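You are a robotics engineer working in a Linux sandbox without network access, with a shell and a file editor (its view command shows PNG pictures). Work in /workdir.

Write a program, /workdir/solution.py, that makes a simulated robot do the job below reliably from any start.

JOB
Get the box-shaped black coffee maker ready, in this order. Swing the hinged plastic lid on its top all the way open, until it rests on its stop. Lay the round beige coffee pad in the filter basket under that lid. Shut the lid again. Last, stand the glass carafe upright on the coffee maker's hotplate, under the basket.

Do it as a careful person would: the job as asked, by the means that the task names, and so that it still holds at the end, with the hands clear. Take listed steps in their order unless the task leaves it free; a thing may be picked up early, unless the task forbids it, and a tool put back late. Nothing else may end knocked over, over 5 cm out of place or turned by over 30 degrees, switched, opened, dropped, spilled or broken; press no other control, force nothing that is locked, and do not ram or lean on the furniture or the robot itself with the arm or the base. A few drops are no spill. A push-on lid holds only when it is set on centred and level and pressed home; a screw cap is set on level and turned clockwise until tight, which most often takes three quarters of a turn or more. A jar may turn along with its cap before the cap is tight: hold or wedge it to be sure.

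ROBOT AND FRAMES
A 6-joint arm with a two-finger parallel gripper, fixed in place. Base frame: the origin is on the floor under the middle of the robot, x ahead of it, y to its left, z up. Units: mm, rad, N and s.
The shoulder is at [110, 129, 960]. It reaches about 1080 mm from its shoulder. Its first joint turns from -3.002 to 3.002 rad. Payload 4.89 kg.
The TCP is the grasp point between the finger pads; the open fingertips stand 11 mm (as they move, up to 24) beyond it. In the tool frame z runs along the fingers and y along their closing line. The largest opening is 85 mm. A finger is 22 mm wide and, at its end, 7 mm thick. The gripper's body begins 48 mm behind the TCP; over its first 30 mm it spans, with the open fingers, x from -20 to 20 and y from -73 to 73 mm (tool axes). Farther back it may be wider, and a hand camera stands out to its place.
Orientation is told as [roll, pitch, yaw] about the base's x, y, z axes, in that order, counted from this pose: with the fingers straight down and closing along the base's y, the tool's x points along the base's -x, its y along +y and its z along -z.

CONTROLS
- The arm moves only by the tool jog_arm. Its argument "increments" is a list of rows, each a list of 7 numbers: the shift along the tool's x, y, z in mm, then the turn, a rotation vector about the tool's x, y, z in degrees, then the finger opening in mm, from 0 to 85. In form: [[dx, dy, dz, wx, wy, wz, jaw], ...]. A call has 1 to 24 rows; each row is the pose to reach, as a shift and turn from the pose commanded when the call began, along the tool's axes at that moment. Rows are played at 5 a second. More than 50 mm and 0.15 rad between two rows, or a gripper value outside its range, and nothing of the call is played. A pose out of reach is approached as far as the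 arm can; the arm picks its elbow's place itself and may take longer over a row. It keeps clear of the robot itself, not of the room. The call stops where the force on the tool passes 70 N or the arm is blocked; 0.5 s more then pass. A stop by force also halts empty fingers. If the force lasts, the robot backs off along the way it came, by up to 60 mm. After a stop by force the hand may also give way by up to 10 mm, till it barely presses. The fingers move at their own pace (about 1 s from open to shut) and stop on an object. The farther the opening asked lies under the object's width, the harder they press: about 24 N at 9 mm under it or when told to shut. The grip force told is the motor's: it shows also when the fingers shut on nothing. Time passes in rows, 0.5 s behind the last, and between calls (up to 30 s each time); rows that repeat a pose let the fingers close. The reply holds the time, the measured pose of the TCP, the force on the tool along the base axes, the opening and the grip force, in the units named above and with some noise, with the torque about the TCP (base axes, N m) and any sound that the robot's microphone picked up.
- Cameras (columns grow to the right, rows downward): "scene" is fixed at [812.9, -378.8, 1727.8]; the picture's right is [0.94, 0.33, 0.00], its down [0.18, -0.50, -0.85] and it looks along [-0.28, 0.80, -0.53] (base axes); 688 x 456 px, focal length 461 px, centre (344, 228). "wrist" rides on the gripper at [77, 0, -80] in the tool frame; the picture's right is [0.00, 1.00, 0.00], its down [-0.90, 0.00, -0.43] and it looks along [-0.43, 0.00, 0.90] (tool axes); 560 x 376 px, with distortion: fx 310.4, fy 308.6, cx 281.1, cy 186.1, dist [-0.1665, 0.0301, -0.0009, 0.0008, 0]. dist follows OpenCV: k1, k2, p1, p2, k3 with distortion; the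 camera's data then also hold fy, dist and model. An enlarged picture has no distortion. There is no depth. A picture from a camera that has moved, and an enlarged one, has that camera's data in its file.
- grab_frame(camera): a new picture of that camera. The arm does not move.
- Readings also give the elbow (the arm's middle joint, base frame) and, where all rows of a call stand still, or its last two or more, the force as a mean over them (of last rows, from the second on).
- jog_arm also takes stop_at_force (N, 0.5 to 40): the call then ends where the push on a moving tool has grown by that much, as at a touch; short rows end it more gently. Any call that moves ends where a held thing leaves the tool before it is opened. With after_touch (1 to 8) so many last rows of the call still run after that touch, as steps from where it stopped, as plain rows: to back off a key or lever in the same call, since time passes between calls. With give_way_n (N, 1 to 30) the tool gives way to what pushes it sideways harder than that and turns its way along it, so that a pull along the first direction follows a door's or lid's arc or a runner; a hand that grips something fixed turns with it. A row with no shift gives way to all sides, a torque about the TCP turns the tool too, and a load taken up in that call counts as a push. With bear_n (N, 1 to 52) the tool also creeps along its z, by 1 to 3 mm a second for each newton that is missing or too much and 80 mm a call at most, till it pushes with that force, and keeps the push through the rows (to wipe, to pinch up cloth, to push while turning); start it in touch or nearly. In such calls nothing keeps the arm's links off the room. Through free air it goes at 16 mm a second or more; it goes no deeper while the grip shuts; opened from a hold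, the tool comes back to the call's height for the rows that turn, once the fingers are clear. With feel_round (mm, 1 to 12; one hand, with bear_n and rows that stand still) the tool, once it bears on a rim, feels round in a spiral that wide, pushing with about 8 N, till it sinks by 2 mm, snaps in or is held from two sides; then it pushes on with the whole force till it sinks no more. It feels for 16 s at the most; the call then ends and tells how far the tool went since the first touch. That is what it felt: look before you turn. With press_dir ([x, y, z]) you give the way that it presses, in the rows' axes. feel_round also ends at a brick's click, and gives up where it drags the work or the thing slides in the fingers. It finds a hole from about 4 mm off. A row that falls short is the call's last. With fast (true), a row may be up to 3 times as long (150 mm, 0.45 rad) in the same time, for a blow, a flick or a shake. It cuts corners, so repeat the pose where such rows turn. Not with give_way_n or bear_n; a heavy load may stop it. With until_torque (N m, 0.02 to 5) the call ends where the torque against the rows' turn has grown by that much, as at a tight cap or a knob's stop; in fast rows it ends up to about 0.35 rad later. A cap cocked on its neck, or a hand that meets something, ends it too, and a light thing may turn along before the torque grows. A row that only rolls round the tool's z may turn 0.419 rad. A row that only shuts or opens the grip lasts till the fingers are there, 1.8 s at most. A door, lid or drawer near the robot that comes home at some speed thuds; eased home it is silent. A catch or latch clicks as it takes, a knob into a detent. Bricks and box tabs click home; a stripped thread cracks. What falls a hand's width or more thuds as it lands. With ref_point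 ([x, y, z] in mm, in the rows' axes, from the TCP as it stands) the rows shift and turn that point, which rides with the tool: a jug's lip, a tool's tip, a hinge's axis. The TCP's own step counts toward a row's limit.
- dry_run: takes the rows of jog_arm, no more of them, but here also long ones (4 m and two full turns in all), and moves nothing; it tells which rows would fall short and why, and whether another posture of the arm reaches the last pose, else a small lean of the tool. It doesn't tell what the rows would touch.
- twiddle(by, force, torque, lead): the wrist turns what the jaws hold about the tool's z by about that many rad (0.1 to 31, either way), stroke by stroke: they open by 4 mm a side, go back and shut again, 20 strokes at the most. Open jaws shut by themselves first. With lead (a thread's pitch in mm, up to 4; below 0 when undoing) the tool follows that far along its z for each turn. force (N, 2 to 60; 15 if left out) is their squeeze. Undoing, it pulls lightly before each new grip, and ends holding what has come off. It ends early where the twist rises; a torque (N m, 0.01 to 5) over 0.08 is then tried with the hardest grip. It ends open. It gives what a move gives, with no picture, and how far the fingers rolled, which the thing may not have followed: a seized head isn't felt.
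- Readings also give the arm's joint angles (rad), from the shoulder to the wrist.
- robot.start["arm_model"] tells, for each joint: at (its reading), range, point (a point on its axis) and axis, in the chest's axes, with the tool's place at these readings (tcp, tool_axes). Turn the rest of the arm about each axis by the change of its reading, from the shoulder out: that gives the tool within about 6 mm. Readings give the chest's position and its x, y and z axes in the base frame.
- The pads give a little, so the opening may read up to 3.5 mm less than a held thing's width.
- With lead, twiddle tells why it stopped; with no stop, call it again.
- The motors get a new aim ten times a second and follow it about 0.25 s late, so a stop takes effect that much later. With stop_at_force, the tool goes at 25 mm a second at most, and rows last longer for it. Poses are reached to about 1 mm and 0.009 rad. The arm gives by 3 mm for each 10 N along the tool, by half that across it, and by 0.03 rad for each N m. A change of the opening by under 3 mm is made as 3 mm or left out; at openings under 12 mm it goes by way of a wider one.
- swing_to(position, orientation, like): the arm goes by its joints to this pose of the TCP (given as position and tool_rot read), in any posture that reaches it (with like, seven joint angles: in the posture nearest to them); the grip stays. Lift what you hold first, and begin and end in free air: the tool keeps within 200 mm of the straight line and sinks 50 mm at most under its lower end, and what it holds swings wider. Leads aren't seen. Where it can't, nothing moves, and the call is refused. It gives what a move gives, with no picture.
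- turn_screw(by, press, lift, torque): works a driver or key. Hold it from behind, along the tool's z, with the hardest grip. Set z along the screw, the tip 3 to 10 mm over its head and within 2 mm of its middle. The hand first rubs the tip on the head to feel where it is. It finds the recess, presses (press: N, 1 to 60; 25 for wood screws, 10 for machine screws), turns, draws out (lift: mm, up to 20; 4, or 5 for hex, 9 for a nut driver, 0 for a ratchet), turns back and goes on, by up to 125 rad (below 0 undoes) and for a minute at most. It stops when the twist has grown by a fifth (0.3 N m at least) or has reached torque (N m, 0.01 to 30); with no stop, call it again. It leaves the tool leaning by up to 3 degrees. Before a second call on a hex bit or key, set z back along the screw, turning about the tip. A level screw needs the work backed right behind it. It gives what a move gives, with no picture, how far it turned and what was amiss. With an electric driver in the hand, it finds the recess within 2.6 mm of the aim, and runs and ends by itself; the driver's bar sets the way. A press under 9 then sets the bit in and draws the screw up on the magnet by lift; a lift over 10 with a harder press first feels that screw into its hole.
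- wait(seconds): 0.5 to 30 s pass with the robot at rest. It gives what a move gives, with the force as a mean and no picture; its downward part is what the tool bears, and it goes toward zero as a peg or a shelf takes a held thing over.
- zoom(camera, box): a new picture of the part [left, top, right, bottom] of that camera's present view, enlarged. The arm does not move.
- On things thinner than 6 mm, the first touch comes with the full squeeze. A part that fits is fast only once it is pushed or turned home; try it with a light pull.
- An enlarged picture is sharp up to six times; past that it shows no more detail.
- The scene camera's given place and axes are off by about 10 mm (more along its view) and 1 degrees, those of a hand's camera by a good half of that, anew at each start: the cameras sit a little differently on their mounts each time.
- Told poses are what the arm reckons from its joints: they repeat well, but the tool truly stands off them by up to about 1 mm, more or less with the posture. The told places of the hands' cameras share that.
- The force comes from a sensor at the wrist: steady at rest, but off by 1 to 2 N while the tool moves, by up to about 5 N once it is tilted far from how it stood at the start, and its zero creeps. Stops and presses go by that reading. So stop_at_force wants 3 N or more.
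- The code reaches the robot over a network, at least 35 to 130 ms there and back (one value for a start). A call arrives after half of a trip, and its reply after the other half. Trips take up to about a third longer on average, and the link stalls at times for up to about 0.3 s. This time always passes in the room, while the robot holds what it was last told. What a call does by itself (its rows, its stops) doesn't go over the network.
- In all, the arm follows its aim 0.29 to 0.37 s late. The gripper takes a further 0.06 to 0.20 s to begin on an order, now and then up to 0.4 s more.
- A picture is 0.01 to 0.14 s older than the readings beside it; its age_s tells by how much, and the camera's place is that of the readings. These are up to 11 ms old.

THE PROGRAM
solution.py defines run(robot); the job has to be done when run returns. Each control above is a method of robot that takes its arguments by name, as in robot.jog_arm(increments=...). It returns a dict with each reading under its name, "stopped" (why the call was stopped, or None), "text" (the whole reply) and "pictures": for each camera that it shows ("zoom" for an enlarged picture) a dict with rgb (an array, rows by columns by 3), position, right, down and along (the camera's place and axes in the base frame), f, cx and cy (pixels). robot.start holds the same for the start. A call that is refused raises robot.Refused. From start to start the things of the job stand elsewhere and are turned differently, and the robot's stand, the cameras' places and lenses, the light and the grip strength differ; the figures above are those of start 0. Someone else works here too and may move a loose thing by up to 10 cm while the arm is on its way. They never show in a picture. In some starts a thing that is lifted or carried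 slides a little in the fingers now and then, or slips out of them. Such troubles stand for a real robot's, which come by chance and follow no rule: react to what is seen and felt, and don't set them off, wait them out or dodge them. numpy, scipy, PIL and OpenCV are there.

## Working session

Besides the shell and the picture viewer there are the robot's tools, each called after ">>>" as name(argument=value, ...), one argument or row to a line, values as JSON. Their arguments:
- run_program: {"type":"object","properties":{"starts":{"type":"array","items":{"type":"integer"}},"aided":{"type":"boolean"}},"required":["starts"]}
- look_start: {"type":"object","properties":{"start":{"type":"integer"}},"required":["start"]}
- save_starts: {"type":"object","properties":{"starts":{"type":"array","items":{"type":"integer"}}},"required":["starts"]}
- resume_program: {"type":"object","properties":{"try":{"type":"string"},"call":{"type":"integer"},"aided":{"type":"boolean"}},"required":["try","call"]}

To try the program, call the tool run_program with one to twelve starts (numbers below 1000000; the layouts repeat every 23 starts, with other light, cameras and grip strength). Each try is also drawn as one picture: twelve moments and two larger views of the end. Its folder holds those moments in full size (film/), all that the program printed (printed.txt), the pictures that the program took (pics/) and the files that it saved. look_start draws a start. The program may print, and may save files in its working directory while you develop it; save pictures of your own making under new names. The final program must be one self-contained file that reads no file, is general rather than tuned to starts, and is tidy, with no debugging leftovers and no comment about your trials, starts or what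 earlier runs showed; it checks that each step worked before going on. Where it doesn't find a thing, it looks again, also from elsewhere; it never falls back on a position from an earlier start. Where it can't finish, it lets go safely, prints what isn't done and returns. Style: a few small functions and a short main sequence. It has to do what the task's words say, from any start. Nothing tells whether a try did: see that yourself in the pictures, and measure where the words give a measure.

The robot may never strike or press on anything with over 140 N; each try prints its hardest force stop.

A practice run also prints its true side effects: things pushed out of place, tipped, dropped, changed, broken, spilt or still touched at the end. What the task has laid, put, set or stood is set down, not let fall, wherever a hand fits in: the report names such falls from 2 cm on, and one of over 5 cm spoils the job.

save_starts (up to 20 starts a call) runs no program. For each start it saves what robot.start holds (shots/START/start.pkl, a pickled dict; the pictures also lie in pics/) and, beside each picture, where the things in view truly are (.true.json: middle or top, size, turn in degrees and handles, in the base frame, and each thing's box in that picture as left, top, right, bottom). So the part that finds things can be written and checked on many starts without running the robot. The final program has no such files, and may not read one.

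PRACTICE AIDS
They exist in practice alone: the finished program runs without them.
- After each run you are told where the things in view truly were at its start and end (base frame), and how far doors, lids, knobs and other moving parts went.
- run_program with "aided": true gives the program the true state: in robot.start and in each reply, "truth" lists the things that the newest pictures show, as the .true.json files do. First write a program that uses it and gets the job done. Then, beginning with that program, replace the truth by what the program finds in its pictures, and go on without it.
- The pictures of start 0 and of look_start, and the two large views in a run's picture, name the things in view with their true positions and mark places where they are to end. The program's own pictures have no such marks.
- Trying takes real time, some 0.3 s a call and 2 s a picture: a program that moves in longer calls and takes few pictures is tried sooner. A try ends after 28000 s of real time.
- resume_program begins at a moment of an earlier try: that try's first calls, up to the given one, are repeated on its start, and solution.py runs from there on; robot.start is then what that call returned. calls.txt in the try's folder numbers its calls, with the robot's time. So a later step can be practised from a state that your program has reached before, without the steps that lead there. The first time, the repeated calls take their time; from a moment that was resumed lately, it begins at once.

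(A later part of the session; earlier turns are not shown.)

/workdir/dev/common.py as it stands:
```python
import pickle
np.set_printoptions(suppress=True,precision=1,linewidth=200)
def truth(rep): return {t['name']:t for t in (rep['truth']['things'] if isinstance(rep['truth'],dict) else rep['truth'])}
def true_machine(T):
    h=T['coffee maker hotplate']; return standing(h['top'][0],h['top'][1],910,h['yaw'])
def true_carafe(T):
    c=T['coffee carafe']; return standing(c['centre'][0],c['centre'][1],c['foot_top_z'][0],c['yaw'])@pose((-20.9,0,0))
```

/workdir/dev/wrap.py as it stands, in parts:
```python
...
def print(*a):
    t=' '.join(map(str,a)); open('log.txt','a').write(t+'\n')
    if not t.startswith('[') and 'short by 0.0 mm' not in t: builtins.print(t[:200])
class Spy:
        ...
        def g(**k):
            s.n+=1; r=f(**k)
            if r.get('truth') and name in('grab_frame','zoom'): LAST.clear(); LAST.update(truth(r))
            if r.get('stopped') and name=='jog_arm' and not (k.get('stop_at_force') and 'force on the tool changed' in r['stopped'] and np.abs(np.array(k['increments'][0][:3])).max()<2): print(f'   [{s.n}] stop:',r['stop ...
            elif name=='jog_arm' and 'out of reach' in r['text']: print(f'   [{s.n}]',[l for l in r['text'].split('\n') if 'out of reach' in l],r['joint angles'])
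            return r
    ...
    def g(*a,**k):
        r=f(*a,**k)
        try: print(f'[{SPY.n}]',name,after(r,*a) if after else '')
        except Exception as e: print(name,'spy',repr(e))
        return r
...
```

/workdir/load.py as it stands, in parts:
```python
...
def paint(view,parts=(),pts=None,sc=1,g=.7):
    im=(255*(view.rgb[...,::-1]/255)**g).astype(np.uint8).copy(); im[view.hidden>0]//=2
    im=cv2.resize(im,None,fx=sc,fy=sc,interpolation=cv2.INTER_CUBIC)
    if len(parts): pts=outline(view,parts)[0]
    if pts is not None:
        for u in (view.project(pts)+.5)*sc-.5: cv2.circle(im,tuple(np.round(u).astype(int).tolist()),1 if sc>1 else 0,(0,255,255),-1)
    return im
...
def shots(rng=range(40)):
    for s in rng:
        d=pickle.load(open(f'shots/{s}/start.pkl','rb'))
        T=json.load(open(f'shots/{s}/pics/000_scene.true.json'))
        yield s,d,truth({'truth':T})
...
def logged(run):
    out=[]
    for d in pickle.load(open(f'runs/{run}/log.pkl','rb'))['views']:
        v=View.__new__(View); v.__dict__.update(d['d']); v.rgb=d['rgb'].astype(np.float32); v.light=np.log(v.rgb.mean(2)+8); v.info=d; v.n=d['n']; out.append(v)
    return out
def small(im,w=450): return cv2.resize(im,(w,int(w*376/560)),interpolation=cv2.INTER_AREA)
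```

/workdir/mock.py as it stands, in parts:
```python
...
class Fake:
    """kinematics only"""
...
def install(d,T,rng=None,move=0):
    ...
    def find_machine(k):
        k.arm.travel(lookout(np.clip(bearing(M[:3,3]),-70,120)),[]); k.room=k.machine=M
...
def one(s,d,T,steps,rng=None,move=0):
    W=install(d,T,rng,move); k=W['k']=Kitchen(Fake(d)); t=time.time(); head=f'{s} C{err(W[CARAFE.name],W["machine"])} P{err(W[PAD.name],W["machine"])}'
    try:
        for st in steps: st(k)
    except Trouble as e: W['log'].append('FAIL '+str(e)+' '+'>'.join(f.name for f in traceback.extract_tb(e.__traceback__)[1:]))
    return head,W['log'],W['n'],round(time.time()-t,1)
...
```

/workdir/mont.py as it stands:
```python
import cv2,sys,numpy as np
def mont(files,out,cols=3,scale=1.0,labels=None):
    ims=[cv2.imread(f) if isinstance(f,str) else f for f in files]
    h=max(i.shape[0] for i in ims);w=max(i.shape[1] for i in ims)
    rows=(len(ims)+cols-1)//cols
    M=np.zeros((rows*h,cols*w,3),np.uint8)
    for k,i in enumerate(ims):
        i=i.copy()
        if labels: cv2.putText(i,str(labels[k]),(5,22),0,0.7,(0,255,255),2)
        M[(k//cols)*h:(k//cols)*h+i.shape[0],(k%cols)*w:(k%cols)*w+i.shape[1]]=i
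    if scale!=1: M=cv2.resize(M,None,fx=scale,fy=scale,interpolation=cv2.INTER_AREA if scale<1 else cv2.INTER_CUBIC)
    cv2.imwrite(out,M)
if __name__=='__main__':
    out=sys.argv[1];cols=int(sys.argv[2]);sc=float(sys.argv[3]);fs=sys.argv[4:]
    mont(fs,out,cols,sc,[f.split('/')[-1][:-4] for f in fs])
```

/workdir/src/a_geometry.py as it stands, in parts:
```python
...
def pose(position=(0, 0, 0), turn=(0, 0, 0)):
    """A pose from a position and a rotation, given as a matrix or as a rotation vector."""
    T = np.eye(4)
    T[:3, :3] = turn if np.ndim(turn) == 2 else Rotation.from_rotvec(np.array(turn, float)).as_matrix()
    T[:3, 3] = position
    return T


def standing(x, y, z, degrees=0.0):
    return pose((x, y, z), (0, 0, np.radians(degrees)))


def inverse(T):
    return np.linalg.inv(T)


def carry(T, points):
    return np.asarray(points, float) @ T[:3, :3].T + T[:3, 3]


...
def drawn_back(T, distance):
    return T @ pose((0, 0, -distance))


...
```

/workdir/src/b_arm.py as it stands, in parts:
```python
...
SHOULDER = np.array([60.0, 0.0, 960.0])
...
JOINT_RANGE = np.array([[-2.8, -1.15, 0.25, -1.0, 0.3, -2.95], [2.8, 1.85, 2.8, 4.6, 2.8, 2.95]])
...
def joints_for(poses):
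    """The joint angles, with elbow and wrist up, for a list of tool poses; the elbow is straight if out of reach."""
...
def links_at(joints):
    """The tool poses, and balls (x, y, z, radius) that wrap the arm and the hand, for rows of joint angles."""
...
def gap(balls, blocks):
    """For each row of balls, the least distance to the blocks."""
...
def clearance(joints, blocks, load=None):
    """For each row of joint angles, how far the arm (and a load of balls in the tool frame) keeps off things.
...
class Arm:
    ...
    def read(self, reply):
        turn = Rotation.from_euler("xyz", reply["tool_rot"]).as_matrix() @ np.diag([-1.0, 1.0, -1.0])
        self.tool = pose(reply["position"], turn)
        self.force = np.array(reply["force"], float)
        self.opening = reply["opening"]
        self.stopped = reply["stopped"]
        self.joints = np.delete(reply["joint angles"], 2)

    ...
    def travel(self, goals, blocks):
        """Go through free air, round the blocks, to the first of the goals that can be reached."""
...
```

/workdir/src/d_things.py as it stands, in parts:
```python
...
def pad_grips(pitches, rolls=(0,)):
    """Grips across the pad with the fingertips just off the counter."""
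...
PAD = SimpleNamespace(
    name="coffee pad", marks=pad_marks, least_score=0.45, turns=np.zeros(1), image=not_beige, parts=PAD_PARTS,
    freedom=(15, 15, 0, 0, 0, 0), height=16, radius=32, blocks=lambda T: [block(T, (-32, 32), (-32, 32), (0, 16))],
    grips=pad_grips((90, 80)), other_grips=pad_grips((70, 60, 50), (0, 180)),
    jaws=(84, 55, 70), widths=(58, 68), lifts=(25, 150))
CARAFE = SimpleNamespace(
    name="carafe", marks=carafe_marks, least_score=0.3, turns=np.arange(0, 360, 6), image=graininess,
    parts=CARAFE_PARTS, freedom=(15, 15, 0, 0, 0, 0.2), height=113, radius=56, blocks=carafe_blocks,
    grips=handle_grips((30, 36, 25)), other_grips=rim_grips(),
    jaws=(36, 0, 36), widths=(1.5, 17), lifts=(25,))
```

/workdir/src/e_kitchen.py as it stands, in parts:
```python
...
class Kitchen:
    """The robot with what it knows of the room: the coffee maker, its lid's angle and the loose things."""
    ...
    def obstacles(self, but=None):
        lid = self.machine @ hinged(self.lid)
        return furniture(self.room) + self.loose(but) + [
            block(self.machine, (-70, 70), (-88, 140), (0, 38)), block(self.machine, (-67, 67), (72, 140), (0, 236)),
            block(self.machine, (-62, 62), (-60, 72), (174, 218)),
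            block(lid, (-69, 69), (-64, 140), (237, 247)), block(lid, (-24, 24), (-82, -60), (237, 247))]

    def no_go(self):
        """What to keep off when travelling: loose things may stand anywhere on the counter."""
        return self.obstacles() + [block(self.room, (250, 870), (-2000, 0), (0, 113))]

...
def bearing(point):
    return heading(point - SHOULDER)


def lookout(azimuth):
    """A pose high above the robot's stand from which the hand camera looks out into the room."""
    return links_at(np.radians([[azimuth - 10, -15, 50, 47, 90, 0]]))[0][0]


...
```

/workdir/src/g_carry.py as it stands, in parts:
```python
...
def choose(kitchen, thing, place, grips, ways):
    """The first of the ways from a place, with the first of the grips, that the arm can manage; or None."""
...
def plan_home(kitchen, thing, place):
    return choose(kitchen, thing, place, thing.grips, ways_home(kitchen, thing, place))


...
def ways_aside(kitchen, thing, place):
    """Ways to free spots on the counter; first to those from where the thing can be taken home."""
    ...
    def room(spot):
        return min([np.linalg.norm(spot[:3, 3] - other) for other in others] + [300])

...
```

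>>> run_program(
  starts=[50,51,52,53,54,55,56,57],
  aided=true,
)

```text
start 50: the program ran to its end; ended at 240 s after 130 calls; force stops 0; side effects: none; picture: runs/025_start50/film.png
truly, at the start (base frame, mm): coffee maker lid middle [492.0, 568.0, 1152.0], turned to -0.0 degrees (shut 0.0, open 88.0); coffee pad middle [872.0, 330.0, 918.0], turned -61.0 degrees; coffee carafe middle [1029.0, 155.0, 966.0], turned -107.0 degrees; coffee maker hotplate top [492.0, 532.0, 948.0], turned 0.0 degrees
truly, at the end (base frame, mm): coffee maker lid middle [493.0, 543.0, 1152.0], turned to -0.0 degrees (shut 0.0, open 88.0); coffee carafe middle [492.0, 487.0, 1003.0], turned -91.0 degrees; coffee maker hotplate top [492.0, 508.0, 947.0], turned -1.0 degrees; coffee maker power switch middle [526.0, 428.0, 926.0], turned to -0.0 degrees (shut 0.0, open 50.0); coffee maker middle [493.0, 545.0, 1030.0], turned -1.0 degrees; coffee tray middle [394.0, 526.0, 918.0], turned -2.0 degrees; kettle lid middle [317.0, 515.0, 1130.0], turned to -0.0 degrees (shut 0.0, open 82.0); kettle middle [289.0, 520.0, 1029.0], turned 172.0 degrees; kettle base middle [320.0, 515.0, 926.0], turned 172.0 degrees; mug middle [585.0, 708.0, 1399.0], turned 68.0 degrees; mug middle [690.0, 708.0, 1399.0], turned 68.0 degrees; mug middle [492.0, 709.0, 1399.0], turned 110.0 degrees; coffee maker cord middle [471.0, 792.0, 928.0]
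truly, parts that move: coffee maker lid turns from 0 (shut) to 88 (open) degrees: -0 at the start, -0 to 88 on the way, -0 at the end; coffee maker power switch turns from 0 (shut) to 50 (open) degrees: -0 at the start, -0 to -0 on the way, -0 at the end; toaster browning dial turns from 0 (shut) to 250 (open) degrees: 100 at the start, 100 to 100 on the way, 100 at the end; kettle lid turns from 0 (shut) to 82 (open) degrees: -0 at the start, -0 to -0 on the way, -0 at the end; tea cupboard teaspoon drawer slides from 0 (shut) to 400 (open) mm: 0 at the start, 0 to 0 on the way, 0 at the end; hand soap dispenser pump slides from 0 (shut) to 15 (open) mm: -0 at the start, -0 to -0 on the way, -0 at the end; toaster cancel button slides from 0 (shut) to 2 (open) mm: -0 at the start, -0 to -0 on the way, -0 at the end; toaster lever slides from 0 (shut) to 76 (open) mm: -0 at the start, -0 to -0 on the way, -0 at the end
The coffee maker is ready.

start 51: the program ran to its end; ended at 272 s after 143 calls; force stops 0; side effects: none; picture: runs/025_start51/film.png
truly, at the start (base frame, mm): coffee maker lid middle [784.0, 160.0, 1152.0], turned to -0.0 degrees (shut 0.0, open 88.0); coffee pad middle [815.0, -239.0, 918.0], turned 0.0 degrees; coffee carafe middle [558.0, -810.0, 966.0], turned 84.0 degrees; coffee maker hotplate top [760.0, 135.0, 948.0], turned -45.0 degrees
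truly, at the end (base frame, mm): coffee maker lid middle [770.0, 144.0, 1152.0], turned to -0.0 degrees (shut 0.0, open 88.0); coffee carafe middle [730.0, 106.0, 1003.0], turned -135.0 degrees; coffee maker hotplate top [745.0, 119.0, 947.0], turned -46.0 degrees; coffee maker power switch middle [713.0, 39.0, 926.0], turned to -0.0 degrees (shut 0.0, open 50.0); coffee maker middle [771.0, 145.0, 1030.0], turned -46.0 degrees; coffee tray middle [688.0, 202.0, 918.0], turned -46.0 degrees; kettle lid middle [625.0, 248.0, 1130.0], turned to -0.0 degrees (shut 0.0, open 82.0); kettle middle [609.0, 270.0, 1029.0], turned 126.0 degrees; kettle base middle [628.0, 245.0, 926.0], turned 127.0 degrees; mug middle [950.0, 193.0, 1399.0], turned 23.0 degrees; mug middle [1024.0, 119.0, 1399.0], turned 23.0 degrees; mug middle [884.0, 260.0, 1399.0], turned 65.0 degrees; coffee maker cord middle [930.0, 336.0, 928.0]; mug middle [826.0, 318.0, 1399.0], turned 55.0 degrees
truly, parts that move: coffee maker lid turns from 0 (shut) to 88 (open) degrees: -0 at the start, -0 to 88 on the way, -0 at the end; coffee maker power switch turns from 0 (shut) to 50 (open) degrees: -0 at the start, -0 to -0 on the way, -0 at the end; kettle lid turns from 0 (shut) to 82 (open) degrees: -0 at the start, -0 to -0 on the way, -0 at the end; tea cupboard teaspoon drawer slides from 0 (shut) to 400 (open) mm: 0 at the start, 0 to 0 on the way, 0 at the end; crockery cupboard cutlery drawer slides from 0 (shut) to 440 (open) mm: 0 at the start, 0 to 0 on the way, 0 at the end; toaster browning dial turns from 0 (shut) to 250 (open) degrees: 100 at the start, 100 to 100 on the way, 100 at the end; toaster cancel button slides from 0 (shut) to 2 (open) mm: -0 at the start, -0 to -0 on the way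, -0 at the end; kettle switch turns from 0 (shut) to 14 (open) degrees: 0 at the start, 0 to 0 on the way, 0 at the end
The coffee maker is ready.

start 52: the program ran to its end; ended at 286 s after 151 calls; force stops 0; side effects: none; picture: runs/025_start52/film.png
truly, at the start (base frame, mm): coffee maker lid middle [492.0, 568.0, 1152.0], turned to -0.0 degrees (shut 0.0, open 88.0); coffee pad middle [824.0, 89.0, 918.0], turned 0.0 degrees; coffee carafe middle [1023.0, 162.0, 966.0], turned 30.0 degrees; coffee maker hotplate top [492.0, 532.0, 948.0], turned 0.0 degrees
truly, at the end (base frame, mm): coffee maker lid middle [491.0, 544.0, 1153.0], turned to -0.0 degrees (shut 0.0, open 88.0); coffee carafe middle [492.0, 491.0, 1004.0], turned -90.0 degrees; coffee maker hotplate top [491.0, 510.0, 948.0], turned 0.0 degrees; coffee maker power switch middle [526.0, 431.0, 926.0], turned to -0.0 degrees (shut 0.0, open 50.0); coffee maker middle [491.0, 546.0, 1030.0], turned 0.0 degrees; kettle lid middle [318.0, 523.0, 1130.0], turned to -0.0 degrees (shut 0.0, open 82.0); coffee tray middle [395.0, 539.0, 918.0], turned -2.0 degrees; kettle middle [290.0, 528.0, 1029.0], turned 170.0 degrees; kettle base middle [321.0, 523.0, 926.0], turned 170.0 degrees; mug middle [585.0, 708.0, 1399.0], turned 68.0 degrees; mug middle [690.0, 708.0, 1399.0], turned 68.0 degrees; mug middle [492.0, 709.0, 1399.0], turned 110.0 degrees; coffee maker cord middle [468.0, 796.0, 935.0]; mug middle [409.0, 709.0, 1399.0], turned 100.0 degrees
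truly, parts that move: coffee maker lid turns from 0 (shut) to 88 (open) degrees: -0 at the start, -0 to 88 on the way, -0 at the end; coffee maker power switch turns from 0 (shut) to 50 (open) degrees: -0 at the start, -0 to -0 on the way, -0 at the end; toaster browning dial turns from 0 (shut) to 250 (open) degrees: 100 at the start, 100 to 100 on the way, 100 at the end; crockery cupboard cutlery drawer slides from 0 (shut) to 440 (open) mm: 0 at the start, 0 to 0 on the way, 0 at the end; kettle lid turns from 0 (shut) to 82 (open) degrees: -0 at the start, -0 to -0 on the way, -0 at the end; tea cupboard teaspoon drawer slides from 0 (shut) to 400 (open) mm: 0 at the start, 0 to 0 on the way, 0 at the end; hand soap dispenser pump slides from 0 (shut) to 15 (open) mm: -0 at the start, -0 to -0 on the way, -0 at the end; kettle switch turns from 0 (shut) to 14 (open) degrees: 0 at the start, 0 to 0 on the way, 0 at the end
The coffee maker is ready.

start 53: the program ran to its end; ended at 274 s after 149 calls; force stops 0; side effects: none; picture: runs/025_start53/film.png
truly, at the start (base frame, mm): coffee maker lid middle [392.0, 618.0, 1152.0], turned to -0.0 degrees (shut 0.0, open 88.0); coffee pad middle [715.0, 285.0, 918.0], turned -148.0 degrees; coffee carafe middle [857.0, 63.0, 966.0], turned -85.0 degrees; coffee maker hotplate top [392.0, 582.0, 948.0], turned 0.0 degrees
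truly, at the end (base frame, mm): coffee maker lid middle [392.0, 601.0, 1152.0], turned to -0.0 degrees (shut 0.0, open 88.0); coffee carafe middle [393.0, 545.0, 1003.0], turned -90.0 degrees; coffee maker hotplate top [392.0, 565.0, 947.0], turned 0.0 degrees; coffee maker power switch middle [427.0, 486.0, 926.0], turned to -0.0 degrees (shut 0.0, open 50.0); coffee maker middle [392.0, 602.0, 1030.0], turned 0.0 degrees; coffee tray middle [294.0, 583.0, 918.0], turned -1.0 degrees; kettle lid middle [217.0, 567.0, 1130.0], turned to -0.0 degrees (shut 0.0, open 82.0); mug middle [590.0, 758.0, 1399.0], turned 68.0 degrees; mug middle [485.0, 758.0, 1399.0], turned 68.0 degrees; kettle middle [189.0, 572.0, 1029.0], turned 171.0 degrees; kettle base middle [220.0, 567.0, 926.0], turned 171.0 degrees; mug middle [392.0, 761.0, 1399.0], turned 109.0 degrees; mug middle [309.0, 759.0, 1399.0], turned 100.0 degrees; coffee maker cord middle [368.0, 849.0, 926.0]
truly, parts that move: coffee maker lid turns from 0 (shut) to 88 (open) degrees: -0 at the start, -0 to 87.8 on the way, -0 at the end; toaster browning dial turns from 0 (shut) to 250 (open) degrees: 100 at the start, 100 to 100 on the way, 100 at the end; coffee maker power switch turns from 0 (shut) to 50 (open) degrees: -0 at the start, -0 to -0 on the way, -0 at the end; kettle lid turns from 0 (shut) to 82 (open) degrees: -0 at the start, -0 to -0 on the way, -0 at the end; tea cupboard teaspoon drawer slides from 0 (shut) to 400 (open) mm: 0 at the start, 0 to 0 on the way, 0 at the end; hand soap dispenser pump slides from 0 (shut) to 15 (open) mm: -0 at the start, -0 to -0 on the way, -0 at the end; toaster cancel button slides from 0 (shut) to 2 (open) mm: -0 at the start, -0 to -0 on the way, -0 at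 the end; crockery cupboard cutlery drawer slides from 0 (shut) to 440 (open) mm: 0 at the start, 0 to 0 on the way, 0 at the end
The coffee maker is ready.

start 54: the program ran to its end; ended at 287 s after 160 calls; force stops 0; side effects: none; picture: runs/025_start54/film.png
truly, at the start (base frame, mm): coffee maker lid middle [392.0, 668.0, 1152.0], turned to -0.0 degrees (shut 0.0, open 88.0); coffee pad middle [916.0, 373.0, 918.0], turned -54.0 degrees; coffee carafe middle [936.0, 84.0, 966.0], turned -112.0 degrees; coffee maker hotplate top [392.0, 632.0, 948.0], turned 0.0 degrees
truly, at the end (base frame, mm): coffee maker lid middle [392.0, 650.0, 1152.0], turned to -0.0 degrees (shut 0.0, open 88.0); coffee carafe middle [392.0, 594.0, 1003.0], turned -90.0 degrees; coffee maker hotplate top [392.0, 615.0, 947.0], turned 0.0 degrees; coffee maker power switch middle [426.0, 536.0, 926.0], turned to -0.0 degrees (shut 0.0, open 50.0); coffee maker middle [392.0, 652.0, 1030.0], turned 0.0 degrees; kettle lid middle [216.0, 619.0, 1130.0], turned to -0.0 degrees (shut 0.0, open 82.0); coffee tray middle [294.0, 632.0, 918.0], turned -1.0 degrees; kettle middle [189.0, 623.0, 1029.0], turned 172.0 degrees; kettle base middle [220.0, 619.0, 926.0], turned 172.0 degrees; mug middle [590.0, 808.0, 1399.0], turned 68.0 degrees; mug middle [485.0, 808.0, 1399.0], turned 68.0 degrees; mug middle [392.0, 810.0, 1399.0], turned 109.0 degrees
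truly, parts that move: coffee maker lid turns from 0 (shut) to 88 (open) degrees: -0 at the start, -0 to 87.9 on the way, -0 at the end; coffee maker power switch turns from 0 (shut) to 50 (open) degrees: -0 at the start, -0 to -0 on the way, -0 at the end; toaster browning dial turns from 0 (shut) to 250 (open) degrees: 100 at the start, 100 to 100 on the way, 100 at the end; kettle lid turns from 0 (shut) to 82 (open) degrees: -0 at the start, -0 to -0 on the way, -0 at the end; tea cupboard teaspoon drawer slides from 0 (shut) to 400 (open) mm: 0 at the start, 0 to 0 on the way, 0 at the end; hand soap dispenser pump slides from 0 (shut) to 15 (open) mm: -0 at the start, -0 to -0 on the way, -0 at the end; toaster cancel button slides from 0 (shut) to 2 (open) mm: -0 at the start, -0 to -0 on the way, -0 at the end; crockery cupboard cutlery drawer slides from 0 (shut) to 440 (open) mm: 0 at the start, 0 to 0 on the way, 0 at the end
The coffee maker is ready.

start 55: the program ran to its end; ended at 259 s after 131 calls; force stops 0; side effects: none; picture: runs/025_start55/film.png
truly, at the start (base frame, mm): coffee maker lid middle [714.0, 89.0, 1152.0], turned to -0.0 degrees (shut 0.0, open 88.0); coffee pad middle [639.0, -440.0, 918.0], turned -110.0 degrees; coffee carafe middle [775.0, -365.0, 966.0], turned 119.0 degrees; coffee maker hotplate top [689.0, 64.0, 948.0], turned -45.0 degrees; mug middle [673.0, 310.0, 1399.0], turned 135.0 degrees; kettle lid middle [563.0, 183.0, 1130.0], turned to -0.0 degrees (shut 0.0, open 82.0); mug middle [756.0, 248.0, 1399.0], turned 55.0 degrees
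truly, at the end (base frame, mm): coffee maker lid middle [701.0, 77.0, 1152.0], turned to -0.0 degrees (shut 0.0, open 88.0); coffee carafe middle [663.0, 42.0, 1003.0], turned -135.0 degrees; coffee maker hotplate top [676.0, 52.0, 947.0], turned -46.0 degrees; coffee maker power switch middle [644.0, -28.0, 926.0], turned to -0.0 degrees (shut 0.0, open 50.0); coffee maker middle [702.0, 78.0, 1030.0], turned -46.0 degrees; coffee tray middle [619.0, 134.0, 918.0], turned -46.0 degrees; kettle lid middle [554.0, 178.0, 1130.0], turned to -0.0 degrees (shut 0.0, open 82.0); kettle middle [538.0, 201.0, 1029.0], turned 125.0 degrees; kettle base middle [556.0, 175.0, 926.0], turned 125.0 degrees; mug middle [880.0, 123.0, 1399.0], turned 23.0 degrees; mug middle [954.0, 48.0, 1399.0], turned 23.0 degrees; mug middle [816.0, 191.0, 1399.0], turned 64.0 degrees; kettle switch middle [603.0, 276.0, 953.0], turned to 0.0 degrees (shut 0.0, open 14.0); coffee maker cord middle [860.0, 269.0, 927.0]; mug middle [756.0, 248.0, 1399.0], turned 55.0 degrees; hand sink hot tap middle [1058.0, 158.0, 954.0], turned to 0.0 degrees (shut 0.0, open 120.0)
truly, parts that move: coffee maker lid turns from 0 (shut) to 88 (open) degrees: -0 at the start, -0 to 88 on the way, -0 at the end; kettle lid turns from 0 (shut) to 82 (open) degrees: -0 at the start, -0 to -0 on the way, -0 at the end; coffee maker power switch turns from 0 (shut) to 50 (open) degrees: -0 at the start, -0 to -0 on the way, -0 at the end; toaster browning dial turns from 0 (shut) to 250 (open) degrees: 100 at the start, 100 to 100 on the way, 100 at the end; toaster cancel button slides from 0 (shut) to 2 (open) mm: -0 at the start, -0 to -0 on the way, -0 at the end; tea cupboard teaspoon drawer slides from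 0 (shut) to 400 (open) mm: 0 at the start, 0 to 0 on the way, 0 at the end; hand soap dispenser pump slides from 0 (shut) to 15 (open) mm: -0 at the start, -0 to -0 on the way, -0 at the end; crockery cupboard cutlery drawer slides from 0 (shut) to 440 (open) mm: 0 at the start, 0 to 0 on the way, 0 at the end
The coffee maker is ready.

start 56: the program ran to its end; ended at 249 s after 129 calls; force stops 0; side effects: none; picture: runs/025_start56/film.png
truly, at the start (base frame, mm): coffee maker lid middle [442.0, 618.0, 1152.0], turned to -0.0 degrees (shut 0.0, open 88.0); coffee pad middle [802.0, 229.0, 918.0], turned -48.0 degrees; coffee carafe middle [973.0, 14.0, 966.0], turned -128.0 degrees; coffee maker hotplate top [442.0, 582.0, 948.0], turned 0.0 degrees
truly, at the end (base frame, mm): coffee maker lid middle [442.0, 595.0, 1152.0], turned to -0.0 degrees (shut 0.0, open 88.0); coffee carafe middle [443.0, 539.0, 1003.0], turned -91.0 degrees; coffee maker hotplate top [442.0, 559.0, 947.0], turned -1.0 degrees; coffee maker power switch middle [475.0, 480.0, 926.0], turned to -0.0 degrees (shut 0.0, open 50.0); coffee maker middle [442.0, 596.0, 1030.0], turned -1.0 degrees; coffee tray middle [344.0, 578.0, 918.0], turned -2.0 degrees; kettle lid middle [266.0, 567.0, 1130.0], turned to -0.0 degrees (shut 0.0, open 82.0); kettle middle [239.0, 571.0, 1029.0], turned 172.0 degrees; kettle base middle [270.0, 567.0, 926.0], turned 172.0 degrees; mug middle [640.0, 758.0, 1399.0], turned 68.0 degrees; mug middle [535.0, 758.0, 1399.0], turned 68.0 degrees; mug middle [442.0, 759.0, 1399.0], turned 110.0 degrees
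truly, parts that move: coffee maker lid turns from 0 (shut) to 88 (open) degrees: -0 at the start, -0 to 88 on the way, -0 at the end; toaster browning dial turns from 0 (shut) to 250 (open) degrees: 100 at the start, 100 to 100 on the way, 100 at the end; coffee maker power switch turns from 0 (shut) to 50 (open) degrees: -0 at the start, -0 to -0 on the way, -0 at the end; kettle lid turns from 0 (shut) to 82 (open) degrees: -0 at the start, -0 to -0 on the way, -0 at the end; tea cupboard teaspoon drawer slides from 0 (shut) to 400 (open) mm: 0 at the start, 0 to 0 on the way, 0 at the end; hand soap dispenser pump slides from 0 (shut) to 15 (open) mm: -0 at the start, -0 to -0 on the way, -0 at the end; crockery cupboard cutlery drawer slides from 0 (shut) to 440 (open) mm: 0 at the start, 0 to 0 on the way, 0 at the end
The coffee maker is ready.

start 57: the program ran to its end; ended at 254 s after 131 calls; force stops 0; side effects: none; picture: runs/025_start57/film.png
truly, at the start (base frame, mm): coffee maker lid middle [442.0, 568.0, 1152.0], turned to -0.0 degrees (shut 0.0, open 88.0); coffee pad middle [842.0, 286.0, 918.0], turned -11.0 degrees; coffee carafe middle [917.0, -67.0, 966.0], turned 160.0 degrees; coffee maker hotplate top [442.0, 532.0, 948.0], turned 0.0 degrees
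truly, at the end (base frame, mm): coffee maker lid middle [442.0, 545.0, 1152.0], turned to -0.0 degrees (shut 0.0, open 88.0); coffee carafe middle [442.0, 489.0, 1003.0], turned -90.0 degrees; coffee maker hotplate top [442.0, 509.0, 947.0], turned -1.0 degrees; coffee maker power switch middle [475.0, 430.0, 926.0], turned to -0.0 degrees (shut 0.0, open 50.0); coffee maker middle [442.0, 546.0, 1030.0], turned -1.0 degrees; coffee tray middle [344.0, 528.0, 918.0], turned -2.0 degrees; kettle lid middle [266.0, 517.0, 1130.0], turned to -0.0 degrees (shut 0.0, open 82.0); kettle middle [239.0, 522.0, 1029.0], turned 171.0 degrees; kettle base middle [270.0, 517.0, 926.0], turned 171.0 degrees; mug middle [535.0, 708.0, 1399.0], turned 68.0 degrees; mug middle [640.0, 708.0, 1399.0], turned 68.0 degrees; mug middle [442.0, 709.0, 1399.0], turned 110.0 degrees; coffee maker cord middle [421.0, 794.0, 928.0]; mug middle [359.0, 709.0, 1399.0], turned 100.0 degrees
truly, parts that move: coffee maker lid turns from 0 (shut) to 88 (open) degrees: -0 at the start, -0 to 88 on the way, -0 at the end; kettle lid turns from 0 (shut) to 82 (open) degrees: -0 at the start, -0 to -0 on the way, -0 at the end; toaster browning dial turns from 0 (shut) to 250 (open) degrees: 100 at the start, 100 to 100 on the way, 100 at the end; coffee maker power switch turns from 0 (shut) to 50 (open) degrees: -0 at the start, -0 to -0 on the way, -0 at the end; crockery cupboard cutlery drawer slides from 0 (shut) to 440 (open) mm: 0 at the start, 0 to 0 on the way, 0 at the end; tea cupboard teaspoon drawer slides from 0 (shut) to 400 (open) mm: 0 at the start, 0 to 0 on the way, 0 at the end; hand soap dispenser pump slides from 0 (shut) to 15 (open) mm: -0 at the start, -0 to -0 on the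 way, -0 at the end; toaster cancel button slides from 0 (shut) to 2 (open) mm: -0 at the start, -0 to -0 on the way, -0 at the end
The coffee maker is ready.
```

```bash
cd /workdir && ls runs | tail -9 && for s in 50 51 52 53 54 55 56 57; do echo "== $s"; grep -hE "take|set_down|found False|off \[|stop" runs/025_start$s/log.txt | grep -vE "locate pad found False seen True sh 0.[23]|hotplate afe found False" | cut -c1-130; done; grep -h measure_machine runs/025_start5*/log.txt | awk '{print $4, $(NF-0)}' | tr '\n' ';' | cut -c1-600
```

```text
024_start3
025_start50
025_start51
025_start52
025_start53
025_start54
025_start55
025_start56
025_start57
== 50
   [33] ["out of reach, approached as far as the arm can: row 1 (row 1: the arm can't take that pose from this posture; short by 0
[75] take pad True pitch 80 open 64.1 1.00/0/2 1.00/0/2 1.00/0/2 1.00/1/2
[81] set_down at +11.4 pad [ 0.  -2.2  0.5]
[117] take afe True pitch 25 open 13.3 0.90/5/3 0.81/4/3 0.66/4/3 0.74/2/3
[124] set_down at +-0.6 afe [ 0.9 -1.3  0.3] -0.2
[130] carafe_on_hotplate afe [ 0.9 -2.8  1. ] -0.8 sh 0.77 off [ 0.4 -0.4 38. ] -90.7
== 51
[72] take pad False pitch 90 open 84.7 1.00/0/1 1.00/0/1 0.24/1/85
[87] take pad True pitch 90 open 63.2 1.00/1/2 1.00/0/2 1.00/0/2 1.00/0/2
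[93] set_down at +10.8 pad [-1.9 -0.4  0.5]
[129] take afe True pitch 30 open 13.3 0.87/5/1 0.80/4/1 0.73/6/1 0.67/3/1
[137] set_down at +-0.8 afe [ 0.3 -0.3  1.7] -0.4 tilt 1
[143] carafe_on_hotplate afe [-0.1  2.2  1. ] 0.1 sh 0.77 off [-2.   1.4 38. ] -89.5
== 52
   [33] ["out of reach, approached as far as the arm can: row 1 (row 1: the arm can't take that pose from this posture; short by 0
[75] take pad True pitch 90 open 62.7 0.95/1/1 0.94/0/1 0.99/1/1 1.00/0/1
[82] set_down at +12.8 pad [-0.3  0.6  4.7]
[118] take afe True pitch 58 open 8.4 0.92/1/2 0.88/0/2 0.88/0/2 0.95/1/2
[124] set_down at +3.5 afe [-1.9 -7.8  5.4] 3.6 tilt 5
[137] take afe True pitch 30 open 13.6 0.85/5/2 0.78/7/2 0.84/4/2 0.92/3/2
[145] set_down at +-1.5 afe [-1.6  0.  -0.1] 0.6
[151] carafe_on_hotplate afe [-0.2  0.7  1. ] 0.1 sh 0.73 off [ 0.5  1.1 38. ] -90.4
== 53
   [33] ["out of reach, approached as far as the arm can: row 1 (row 1: the arm can't take that pose from this posture; short by 0
[75] take pad True pitch 90 open 63.2 1.00/1/0 1.00/1/0 1.00/0/0 1.00/1/0
[81] set_down at +10.3 pad [-0.6 -0.5  0.8]
[117] take afe True pitch 71 open 7.2 0.82/0/1 0.89/0/1 0.87/0/1 0.85/1/1
[123] set_down at +0.2 afe [-1.2  3.5  0.4] -0.9 tilt 2
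[136] take afe True pitch 30 open 13.2 0.90/2/1 0.84/2/1 0.86/1/1 0.77/1/1
[143] set_down at +-0.1 afe [0.9 0.5 0.8] -0.2
[149] carafe_on_hotplate afe [2.5 0.1 1. ] -0.7 sh 0.77 off [ 1.9  0.2 38. ] -90.6
== 54
   [33] ["out of reach, approached as far as the arm can: row 1 (row 1: the arm can't take that pose from this posture; short by 0
[74] take pad True pitch 70 open 62.4 1.00/0/2 1.00/0/2 0.74/1/2 0.55/0/2
[80] set_down at +-0.1 pad [-0.7  1.5 -0.3] tilt 1
[89] take pad False pitch 90 open 85.1 1.00/0/1 1.00/0/1 0.22/3/94
[104] take pad True pitch 90 open 64.0 1.00/1/2 1.00/1/2 1.00/1/2 0.88/1/2
[111] set_down at +11.2 pad [-1.4 -0.3  0.2]
[147] take afe True pitch 30 open 13.1 0.75/5/2 0.79/5/2 0.79/4/2 0.88/5/2
[154] set_down at +-0.5 afe [-1.3  0.7  1.1] -0.0
[160] carafe_on_hotplate afe [2.9 0.8 1. ] -1.9 sh 0.57 off [ 3.5  0.2 38. ] -91.9
== 55
[56] locate pad found False seen True sh 0.12
[75] take pad True pitch 90 open 63.6 0.97/1/4 0.99/1/4 0.99/1/4 0.98/1/4
[82] set_down at +12.3 pad [-1.4  3.3  0.6]
[118] take afe True pitch 36 open 13.6 0.76/1/3 0.80/1/3 0.81/2/3 0.80/3/3
[125] set_down at +-0.6 afe [-2.8 -1.3  0.1] 0.2
[131] carafe_on_hotplate afe [-2.9  1.4  1. ] -0.3 sh 0.75 off [-2.7  2.8 38. ] -89.7
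== 56
   [33] ["out of reach, approached as far as the arm can: row 1 (row 1: the arm can't take that pose from this posture; short by 0
[74] take pad True pitch 90 open 64.0 1.00/0/1 1.00/1/1 1.00/1/1 1.00/1/1
[81] set_down at +10.3 pad [-0.1  0.5  0.1] tilt 1
[116] take afe True pitch 30 open 13.2 0.91/4/1 0.85/4/1 0.78/4/1 0.87/4/1
[123] set_down at +-0.5 afe [0.4 0.3 0.6] -0.6
[129] carafe_on_hotplate afe [ 1.6 -0.7  1. ] -0.8 sh 0.71 off [ 2.1 -0.4 38. ] -91.1
== 57
   [33] ["out of reach, approached as far as the arm can: row 1 (row 1: the arm can't take that pose from this posture; short by 0
[75] take pad True pitch 90 open 62.4 1.00/1/1 1.00/0/1 1.00/1/1 1.00/1/1
[81] set_down at +10.4 pad [-1.2 -0.6  0.7]
[117] take afe True pitch 30 open 13.2 0.91/2/1 0.85/2/1 0.80/2/1 0.93/2/1
[125] set_down at +-0.7 afe [0.  0.2 0.8] 0.0 tilt 1
[131] carafe_on_hotplate afe [ 2.8 -0.1  1. ] -1.6 sh 0.80 off [ 2.1 -0.1 38. ] -90.9
-0.3 0.6;72.8 0.4;87.5 1.0;-0.2 -0.0;0.1 0.2;73.6 0.1;87.7 0.7;0.1 0.6;0.2 0.0;72.8 0.4;86.5 0.4;0.1 0.5;-0.0 0.5;73.9 0.3;87.4 0.9;-0.1 -0.1;-0.6 0.2;72.7 0.9;87.4 0.3;-0.3 -0.0;0.7 -0.2;74.1 0.5;87.4 -0.0;0.8 0.5;-0.1 0.4;73.5 0.1;87.3 0.4;-0.0 0.3;-0.1 0.5;73.8 0.2;87.7 0.3;-0.1 0.3;
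```

View /workdir/runs/025_start52/film.png

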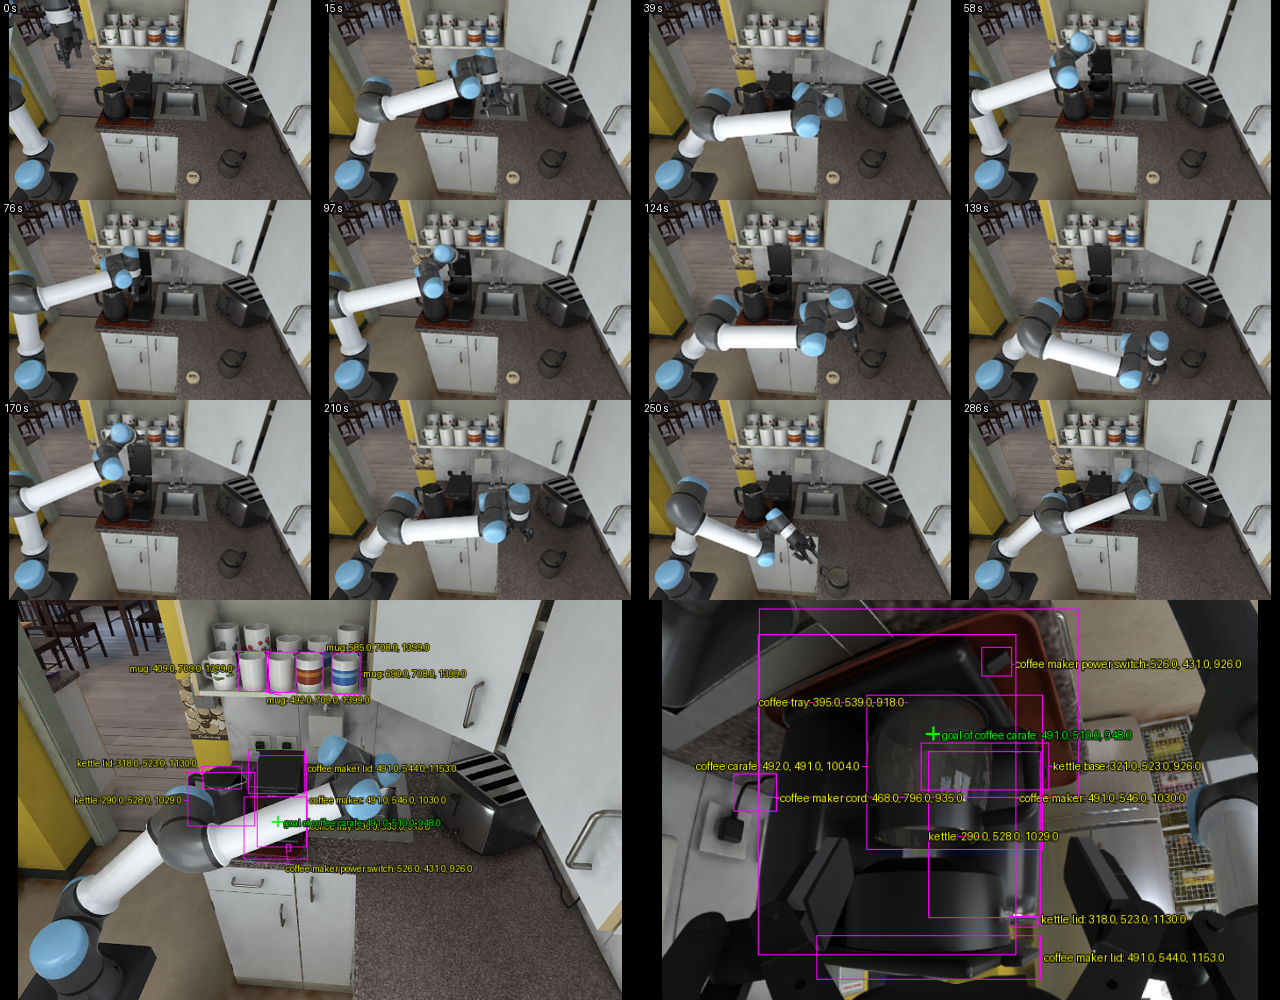

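```bash
cd /workdir && grep -H "held thing" runs/*/printed.txt | cut -c1-170; cat > t.py <<'E'
exec(open('load.py').read())
V=logged('024_start22')
for v in V:
    t=v.info['truth'].get('coffee pad')
    if t and 70<v.n<125: print(v.n, carry(inverse(v.info['room']),t['centre']).round(0), t['tilt'])
E
python3 t.py; sed -n 78,84p runs/024_start22/calls.txt
```

```text
runs/015_start17/printed.txt:stopped in row 5: the held thing left the tool; the commanded pose is now the measured one
runs/021_start16/printed.txt:   [49] stop: row 8: the held thing l [2.1, -0.5, 0.7] 55.6
runs/024_start22/printed.txt:   [81] stop: row 15: the held thing  [0.2, -0.1, -0.4] 52.8
72 [ 622. -322.    8.] 0
74 [ 622. -322.    8.] 0
76 [ 622. -322.    8.] 0
78 [ 622. -322.    8.] 0
86 [ 374. -164.    8.] 0
89 [ 374. -164.    8.] 0
91 [ 374. -164.    8.] 0
95 [ 374. -164.    8.] 0
99 [ 374. -164.    8.] 0
101 [ 374. -164.    8.] 0
103 [ 374. -164.    8.] 0
105 [ 314. -149.    8.] 0
110 [ 314. -149.    8.] 0
112 [ 314. -149.    8.] 0
114 [ 314. -149.    8.] 0
116 [ 314. -149.    8.] 0
118 [ 314. -149.    8.] 0
123 [  2. -19. 206.] 1
78 134.4 s grab_frame
79 136.1 s jog_arm
80 138.2 s jog_arm
81 141.8 s jog_arm
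82 143.3 s jog_arm
83 146.5 s jog_arm
84 152.1 s jog_arm
```

```bash
cd /workdir && cat > t.py <<'E'
exec(open('load.py').read())
V=logged('025_start54'); print([v.n for v in V][:16])
sel=[V[0],V[7],V[8]]+[v for v in V if v.n in (56,113,160)]
ims=[small(paint(v)) for v in sel]
while len(ims)%3: ims.append(ims[0]*0)
cv2.imwrite('v/a.png',np.vstack([np.hstack(ims[i:i+3]) for i in range(0,len(ims),3)]))
E
python3 t.py
```

```text
[3, 5, 7, 9, 11, 13, 15, 19, 22, 38, 41, 51, 54, 56, 60, 64]
```

View /workdir/v/a.png

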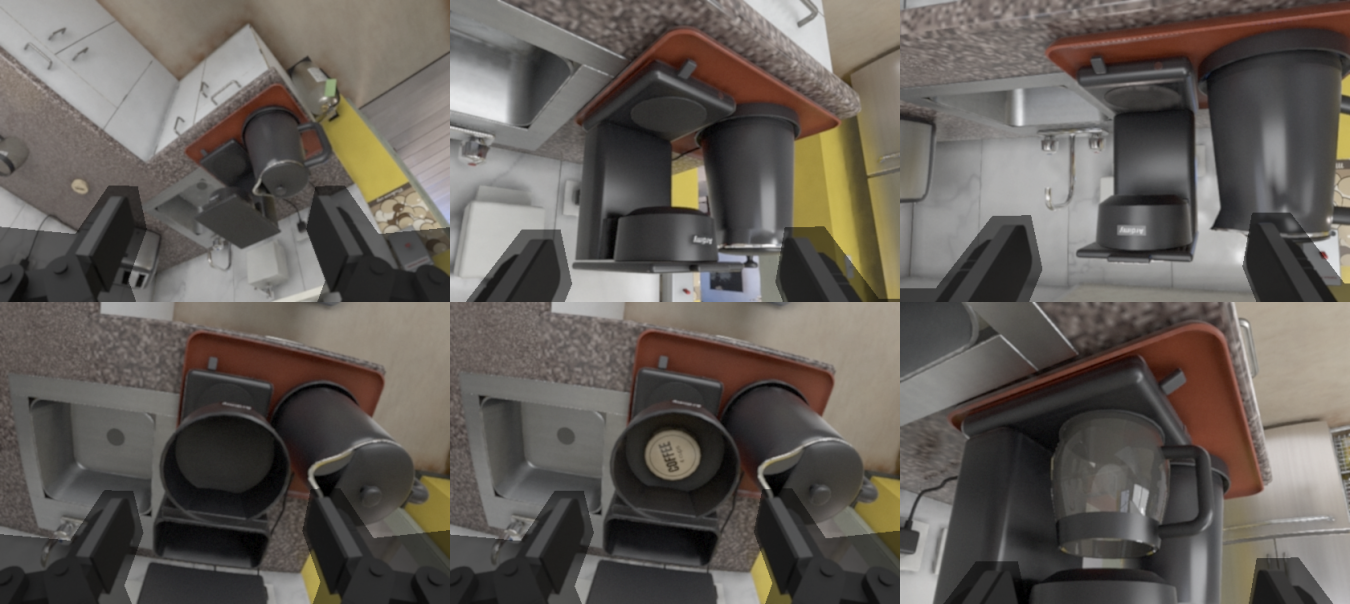

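```bash
cd /workdir && nproc && cat > stress.py <<'E'
import sys
sys.argv=sys.argv[:1]
from multiprocessing import Pool
import os
os.environ['OMP_NUM_THREADS']='1'
exec(open('mock.py').read().split("if __name__")[0])
S={s:(d,T) for s,d,T in shots(range(23))}
def job(a):
    s,seed,move=a; d,T=S[s]
    def prep(k): 
        find_machine(k); k.lid=88.; k.machine=k.machine@pose((0,-20,0)); k.arm.travel(lookout(20),[])
    def mid(k): k.lid=0.
    try: h,l,n,t=one(s,d,T,(prep,lay_pad,mid,stand_carafe),np.random.default_rng(seed*100+s),move)
    except Exception as e: return f'{a} CRASH {e!r}',99,True
    return f'{h} {" ".join(l)} {t}',t,any(w.startswith(('FAIL','JUMP','near')) for w in l)
if __name__=='__main__':
    with Pool(os.cpu_count()) as p: R=p.map(job,[(s,seed,100) for s in range(23) for seed in range(5)],1)
    print(len(R),sum(r[2] for r in R),max(r[1] for r in R))
    for r in R:
        if r[2] or r[1]>15: print(r[0][:220])
E
time timeout 560 python3 stress.py
```

```text
2
115 18 7.1
1 C(661,-555,-31) P(357,-267,0) pad:p90@20 FAIL the carafe could not be taken stand_carafe>bring_home 2.2
1 C(681,-545,-40) P(323,-257,0) pad:p90@20 FAIL the carafe could not be taken stand_carafe>bring_home 0.7
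5 C(611,-861,102) P(286,-248,45) pad:p90@20 FAIL the carafe could not be taken stand_carafe>bring_home 1.9
15 C(451,-691,56) P(677,-277,45) FAIL there is no clear way for the arm lay_pad>bring_home>transfer>transfer>take>go>travel 0.7
15 C(521,-738,84) P(546,-311,45) near-1 pad:p90@40 afe:p71>(340,-600,163) afe:p36@-90 1.2
15 C(504,-736,76) P(670,-348,45) FAIL there is no clear way for the arm lay_pad>bring_home>transfer>transfer>take>go>travel 0.7
16 C(425,-210,-103) P(633,-225,0) afe:p30>(340,-400,-106) afe:p30>(340,-500,-114) afe:p30>(340,-500,-144) afe:p30>(340,-500,-174) afe:p30>(340,-500,156) afe:p30>(340,-500,-174) afe:p30>(340,-500,156) FAIL the coffee pad 
16 C(389,-288,-126) P(591,-212,0) afe:p30>(340,-400,-136) afe:p30>(340,-500,-144) afe:p30>(340,-500,-174) afe:p30>(340,-500,156) afe:p30>(340,-500,-174) afe:p30>(340,-500,156) afe:p30>(340,-500,-174) FAIL the coffee pad 
17 C(645,-495,146) P(540,-310,45) near2 pad:p90@0 afe:p30@-90 0.9
20 C(521,-493,90) P(622,-235,0) afe:p71>(340,-600,149) afe:p30>(340,-600,179) afe:p30>(340,-600,149) afe:p30>(340,-600,179) afe:p30>(340,-600,149) afe:p30>(340,-600,179) afe:p30>(340,-600,149) FAIL the coffee pad could n
20 C(544,-549,85) P(658,-326,0) afe:p58>(340,-600,149) afe:p30>(340,-600,179) afe:p30>(340,-600,149) afe:p30>(340,-600,179) afe:p30>(340,-600,149) afe:p30>(340,-600,179) afe:p30>(340,-600,149) FAIL the coffee pad could n
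20 C(558,-602,86) P(603,-210,0) afe:p58>(340,-600,149) afe:p30>(340,-600,179) afe:p30>(340,-600,149) afe:p30>(340,-600,179) afe:p30>(340,-600,149) afe:p30>(340,-600,179) afe:p30>(340,-600,149) FAIL the coffee pad could n
20 C(547,-631,104) P(625,-273,0) afe:p58>(340,-600,149) afe:p30>(340,-600,179) afe:p30>(340,-600,149) afe:p30>(340,-600,179) afe:p30>(340,-600,149) afe:p30>(340,-600,179) afe:p30>(340,-600,149) FAIL the coffee pad could 
22 C(483,-497,-29) P(636,-255,45) FAIL there is no clear way for the arm lay_pad>bring_home>transfer>transfer>take>go>travel 0.6
22 C(519,-503,-8) P(601,-319,45) near2 pad:p90@20 afe:p71>(340,-500,-47) afe:p36@-90 1.0
22 C(432,-499,-3) P(672,-389,45) FAIL there is no clear way for the arm lay_pad>bring_home>transfer>transfer>take>go>travel 0.6
22 C(459,-478,-22) P(600,-304,45) near2 pad:p90@20 afe:p71>(340,-500,-47) afe:p36@-90 1.1
22 C(501,-566,-48) P(598,-325,45) near2 pad:p90@20 afe:p71>(340,-600,-62) afe:p36@-90 1.0
real	1m8.175s
user	2m12.230s
sys	0m2.776s
```

```bash
cd /workdir && cat > t.py <<'E'
exec(open('stress.py').read().split("if __name__")[0])
def setup(s,C=None,P=None):
    d,T=S[s]; W=install(d,T); k=W['k']=Kitchen(Fake(d)); find_machine(k); k.lid=88.; k.machine=k.machine@pose((0,-20,0)); k.arm.travel(lookout(20),[])
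    if C: k.places[CARAFE.name]=k.room@standing(C[0],C[1],0,C[2])
    if P: p=carry(k.room,(*P,0)); k.places[PAD.name]=standing(*p,bearing(p))
    return k
def why(k,thing,grips):
    pl=k.places[thing.name]; print(' dist',np.linalg.norm((pl[:3,3]-SHOULDER)[:2]).round())
    poses=pl@np.array(grips); q=joints_for(poses); ins=((q>=JOINT_RANGE[0])&(q<=JOINT_RANGE[1])).all(1)
    c=np.minimum(clearance(q,k.obstacles(thing)),clearance(joints_for(drawn_back(poses,100)),k.obstacles(thing)))
    print(' inside',ins.sum(),'of',len(q),'best',np.sort(c)[::-1][:4], 'q3 max',q[:,2].max().round(2))
    return poses,q,c
if __name__=='__main__':
  for s,C in ((1,(661,-555,-31)),(1,(681,-545,-40)),(5,(611,-861,102))):
    k=setup(s,C); print(s,C); why(k,CARAFE,CARAFE.grips+CARAFE.other_grips)
  for s,C,P in ((16,(340,-500,156),(633,-225)),(16,(340,-500,156),(591,-212)),(20,(340,-600,149),(622,-235)),(20,(340,-600,149),(658,-326)),(20,(340,-600,149),(603,-210))):
    k=setup(s,C,P); print(s,P); why(k,PAD,PAD.grips+PAD.other_grips); why(k,PAD,pad_grips((42,36),(180,)))
  for s,C,P in ((15,(451,-691,56),(677,-277)),(22,(483,-497,-29),(636,-255)),(22,(432,-499,-3),(672,-389))):
    k=setup(s,C,P); print(s,P); pl=k.places[PAD.name]; plan=plan_home(k,PAD,pl); home=bool(plan)
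    plan=plan or choose(k,PAD,pl,PAD.grips+PAD.other_grips,ways_aside(k,PAD,pl)); g=plan[0]
    q=joints_for(drawn_back(pl@g,100)); print(home,np.degrees(np.arcsin(-g[2,2])),q.round(2).tolist(),[round(float(gap(links_at(q)[1],[b])[0])) for b in k.no_go()])
E
python3 t.py
```

```text
Traceback (most recent call last):
  File "/workdir/t.py", line 1, in <module>
    exec(open('stress.py').read().split("if __name__")[0])
    ~~~~^^^^^^^^^^^^^^^^^^^^^^^^^^^^^^^^^^^^^^^^^^^^^^^^^^
  File "<string>", line 6
    exec(open('mock.py').read().split("
                                      ^
SyntaxError: unterminated string literal (detected at line 6)
```

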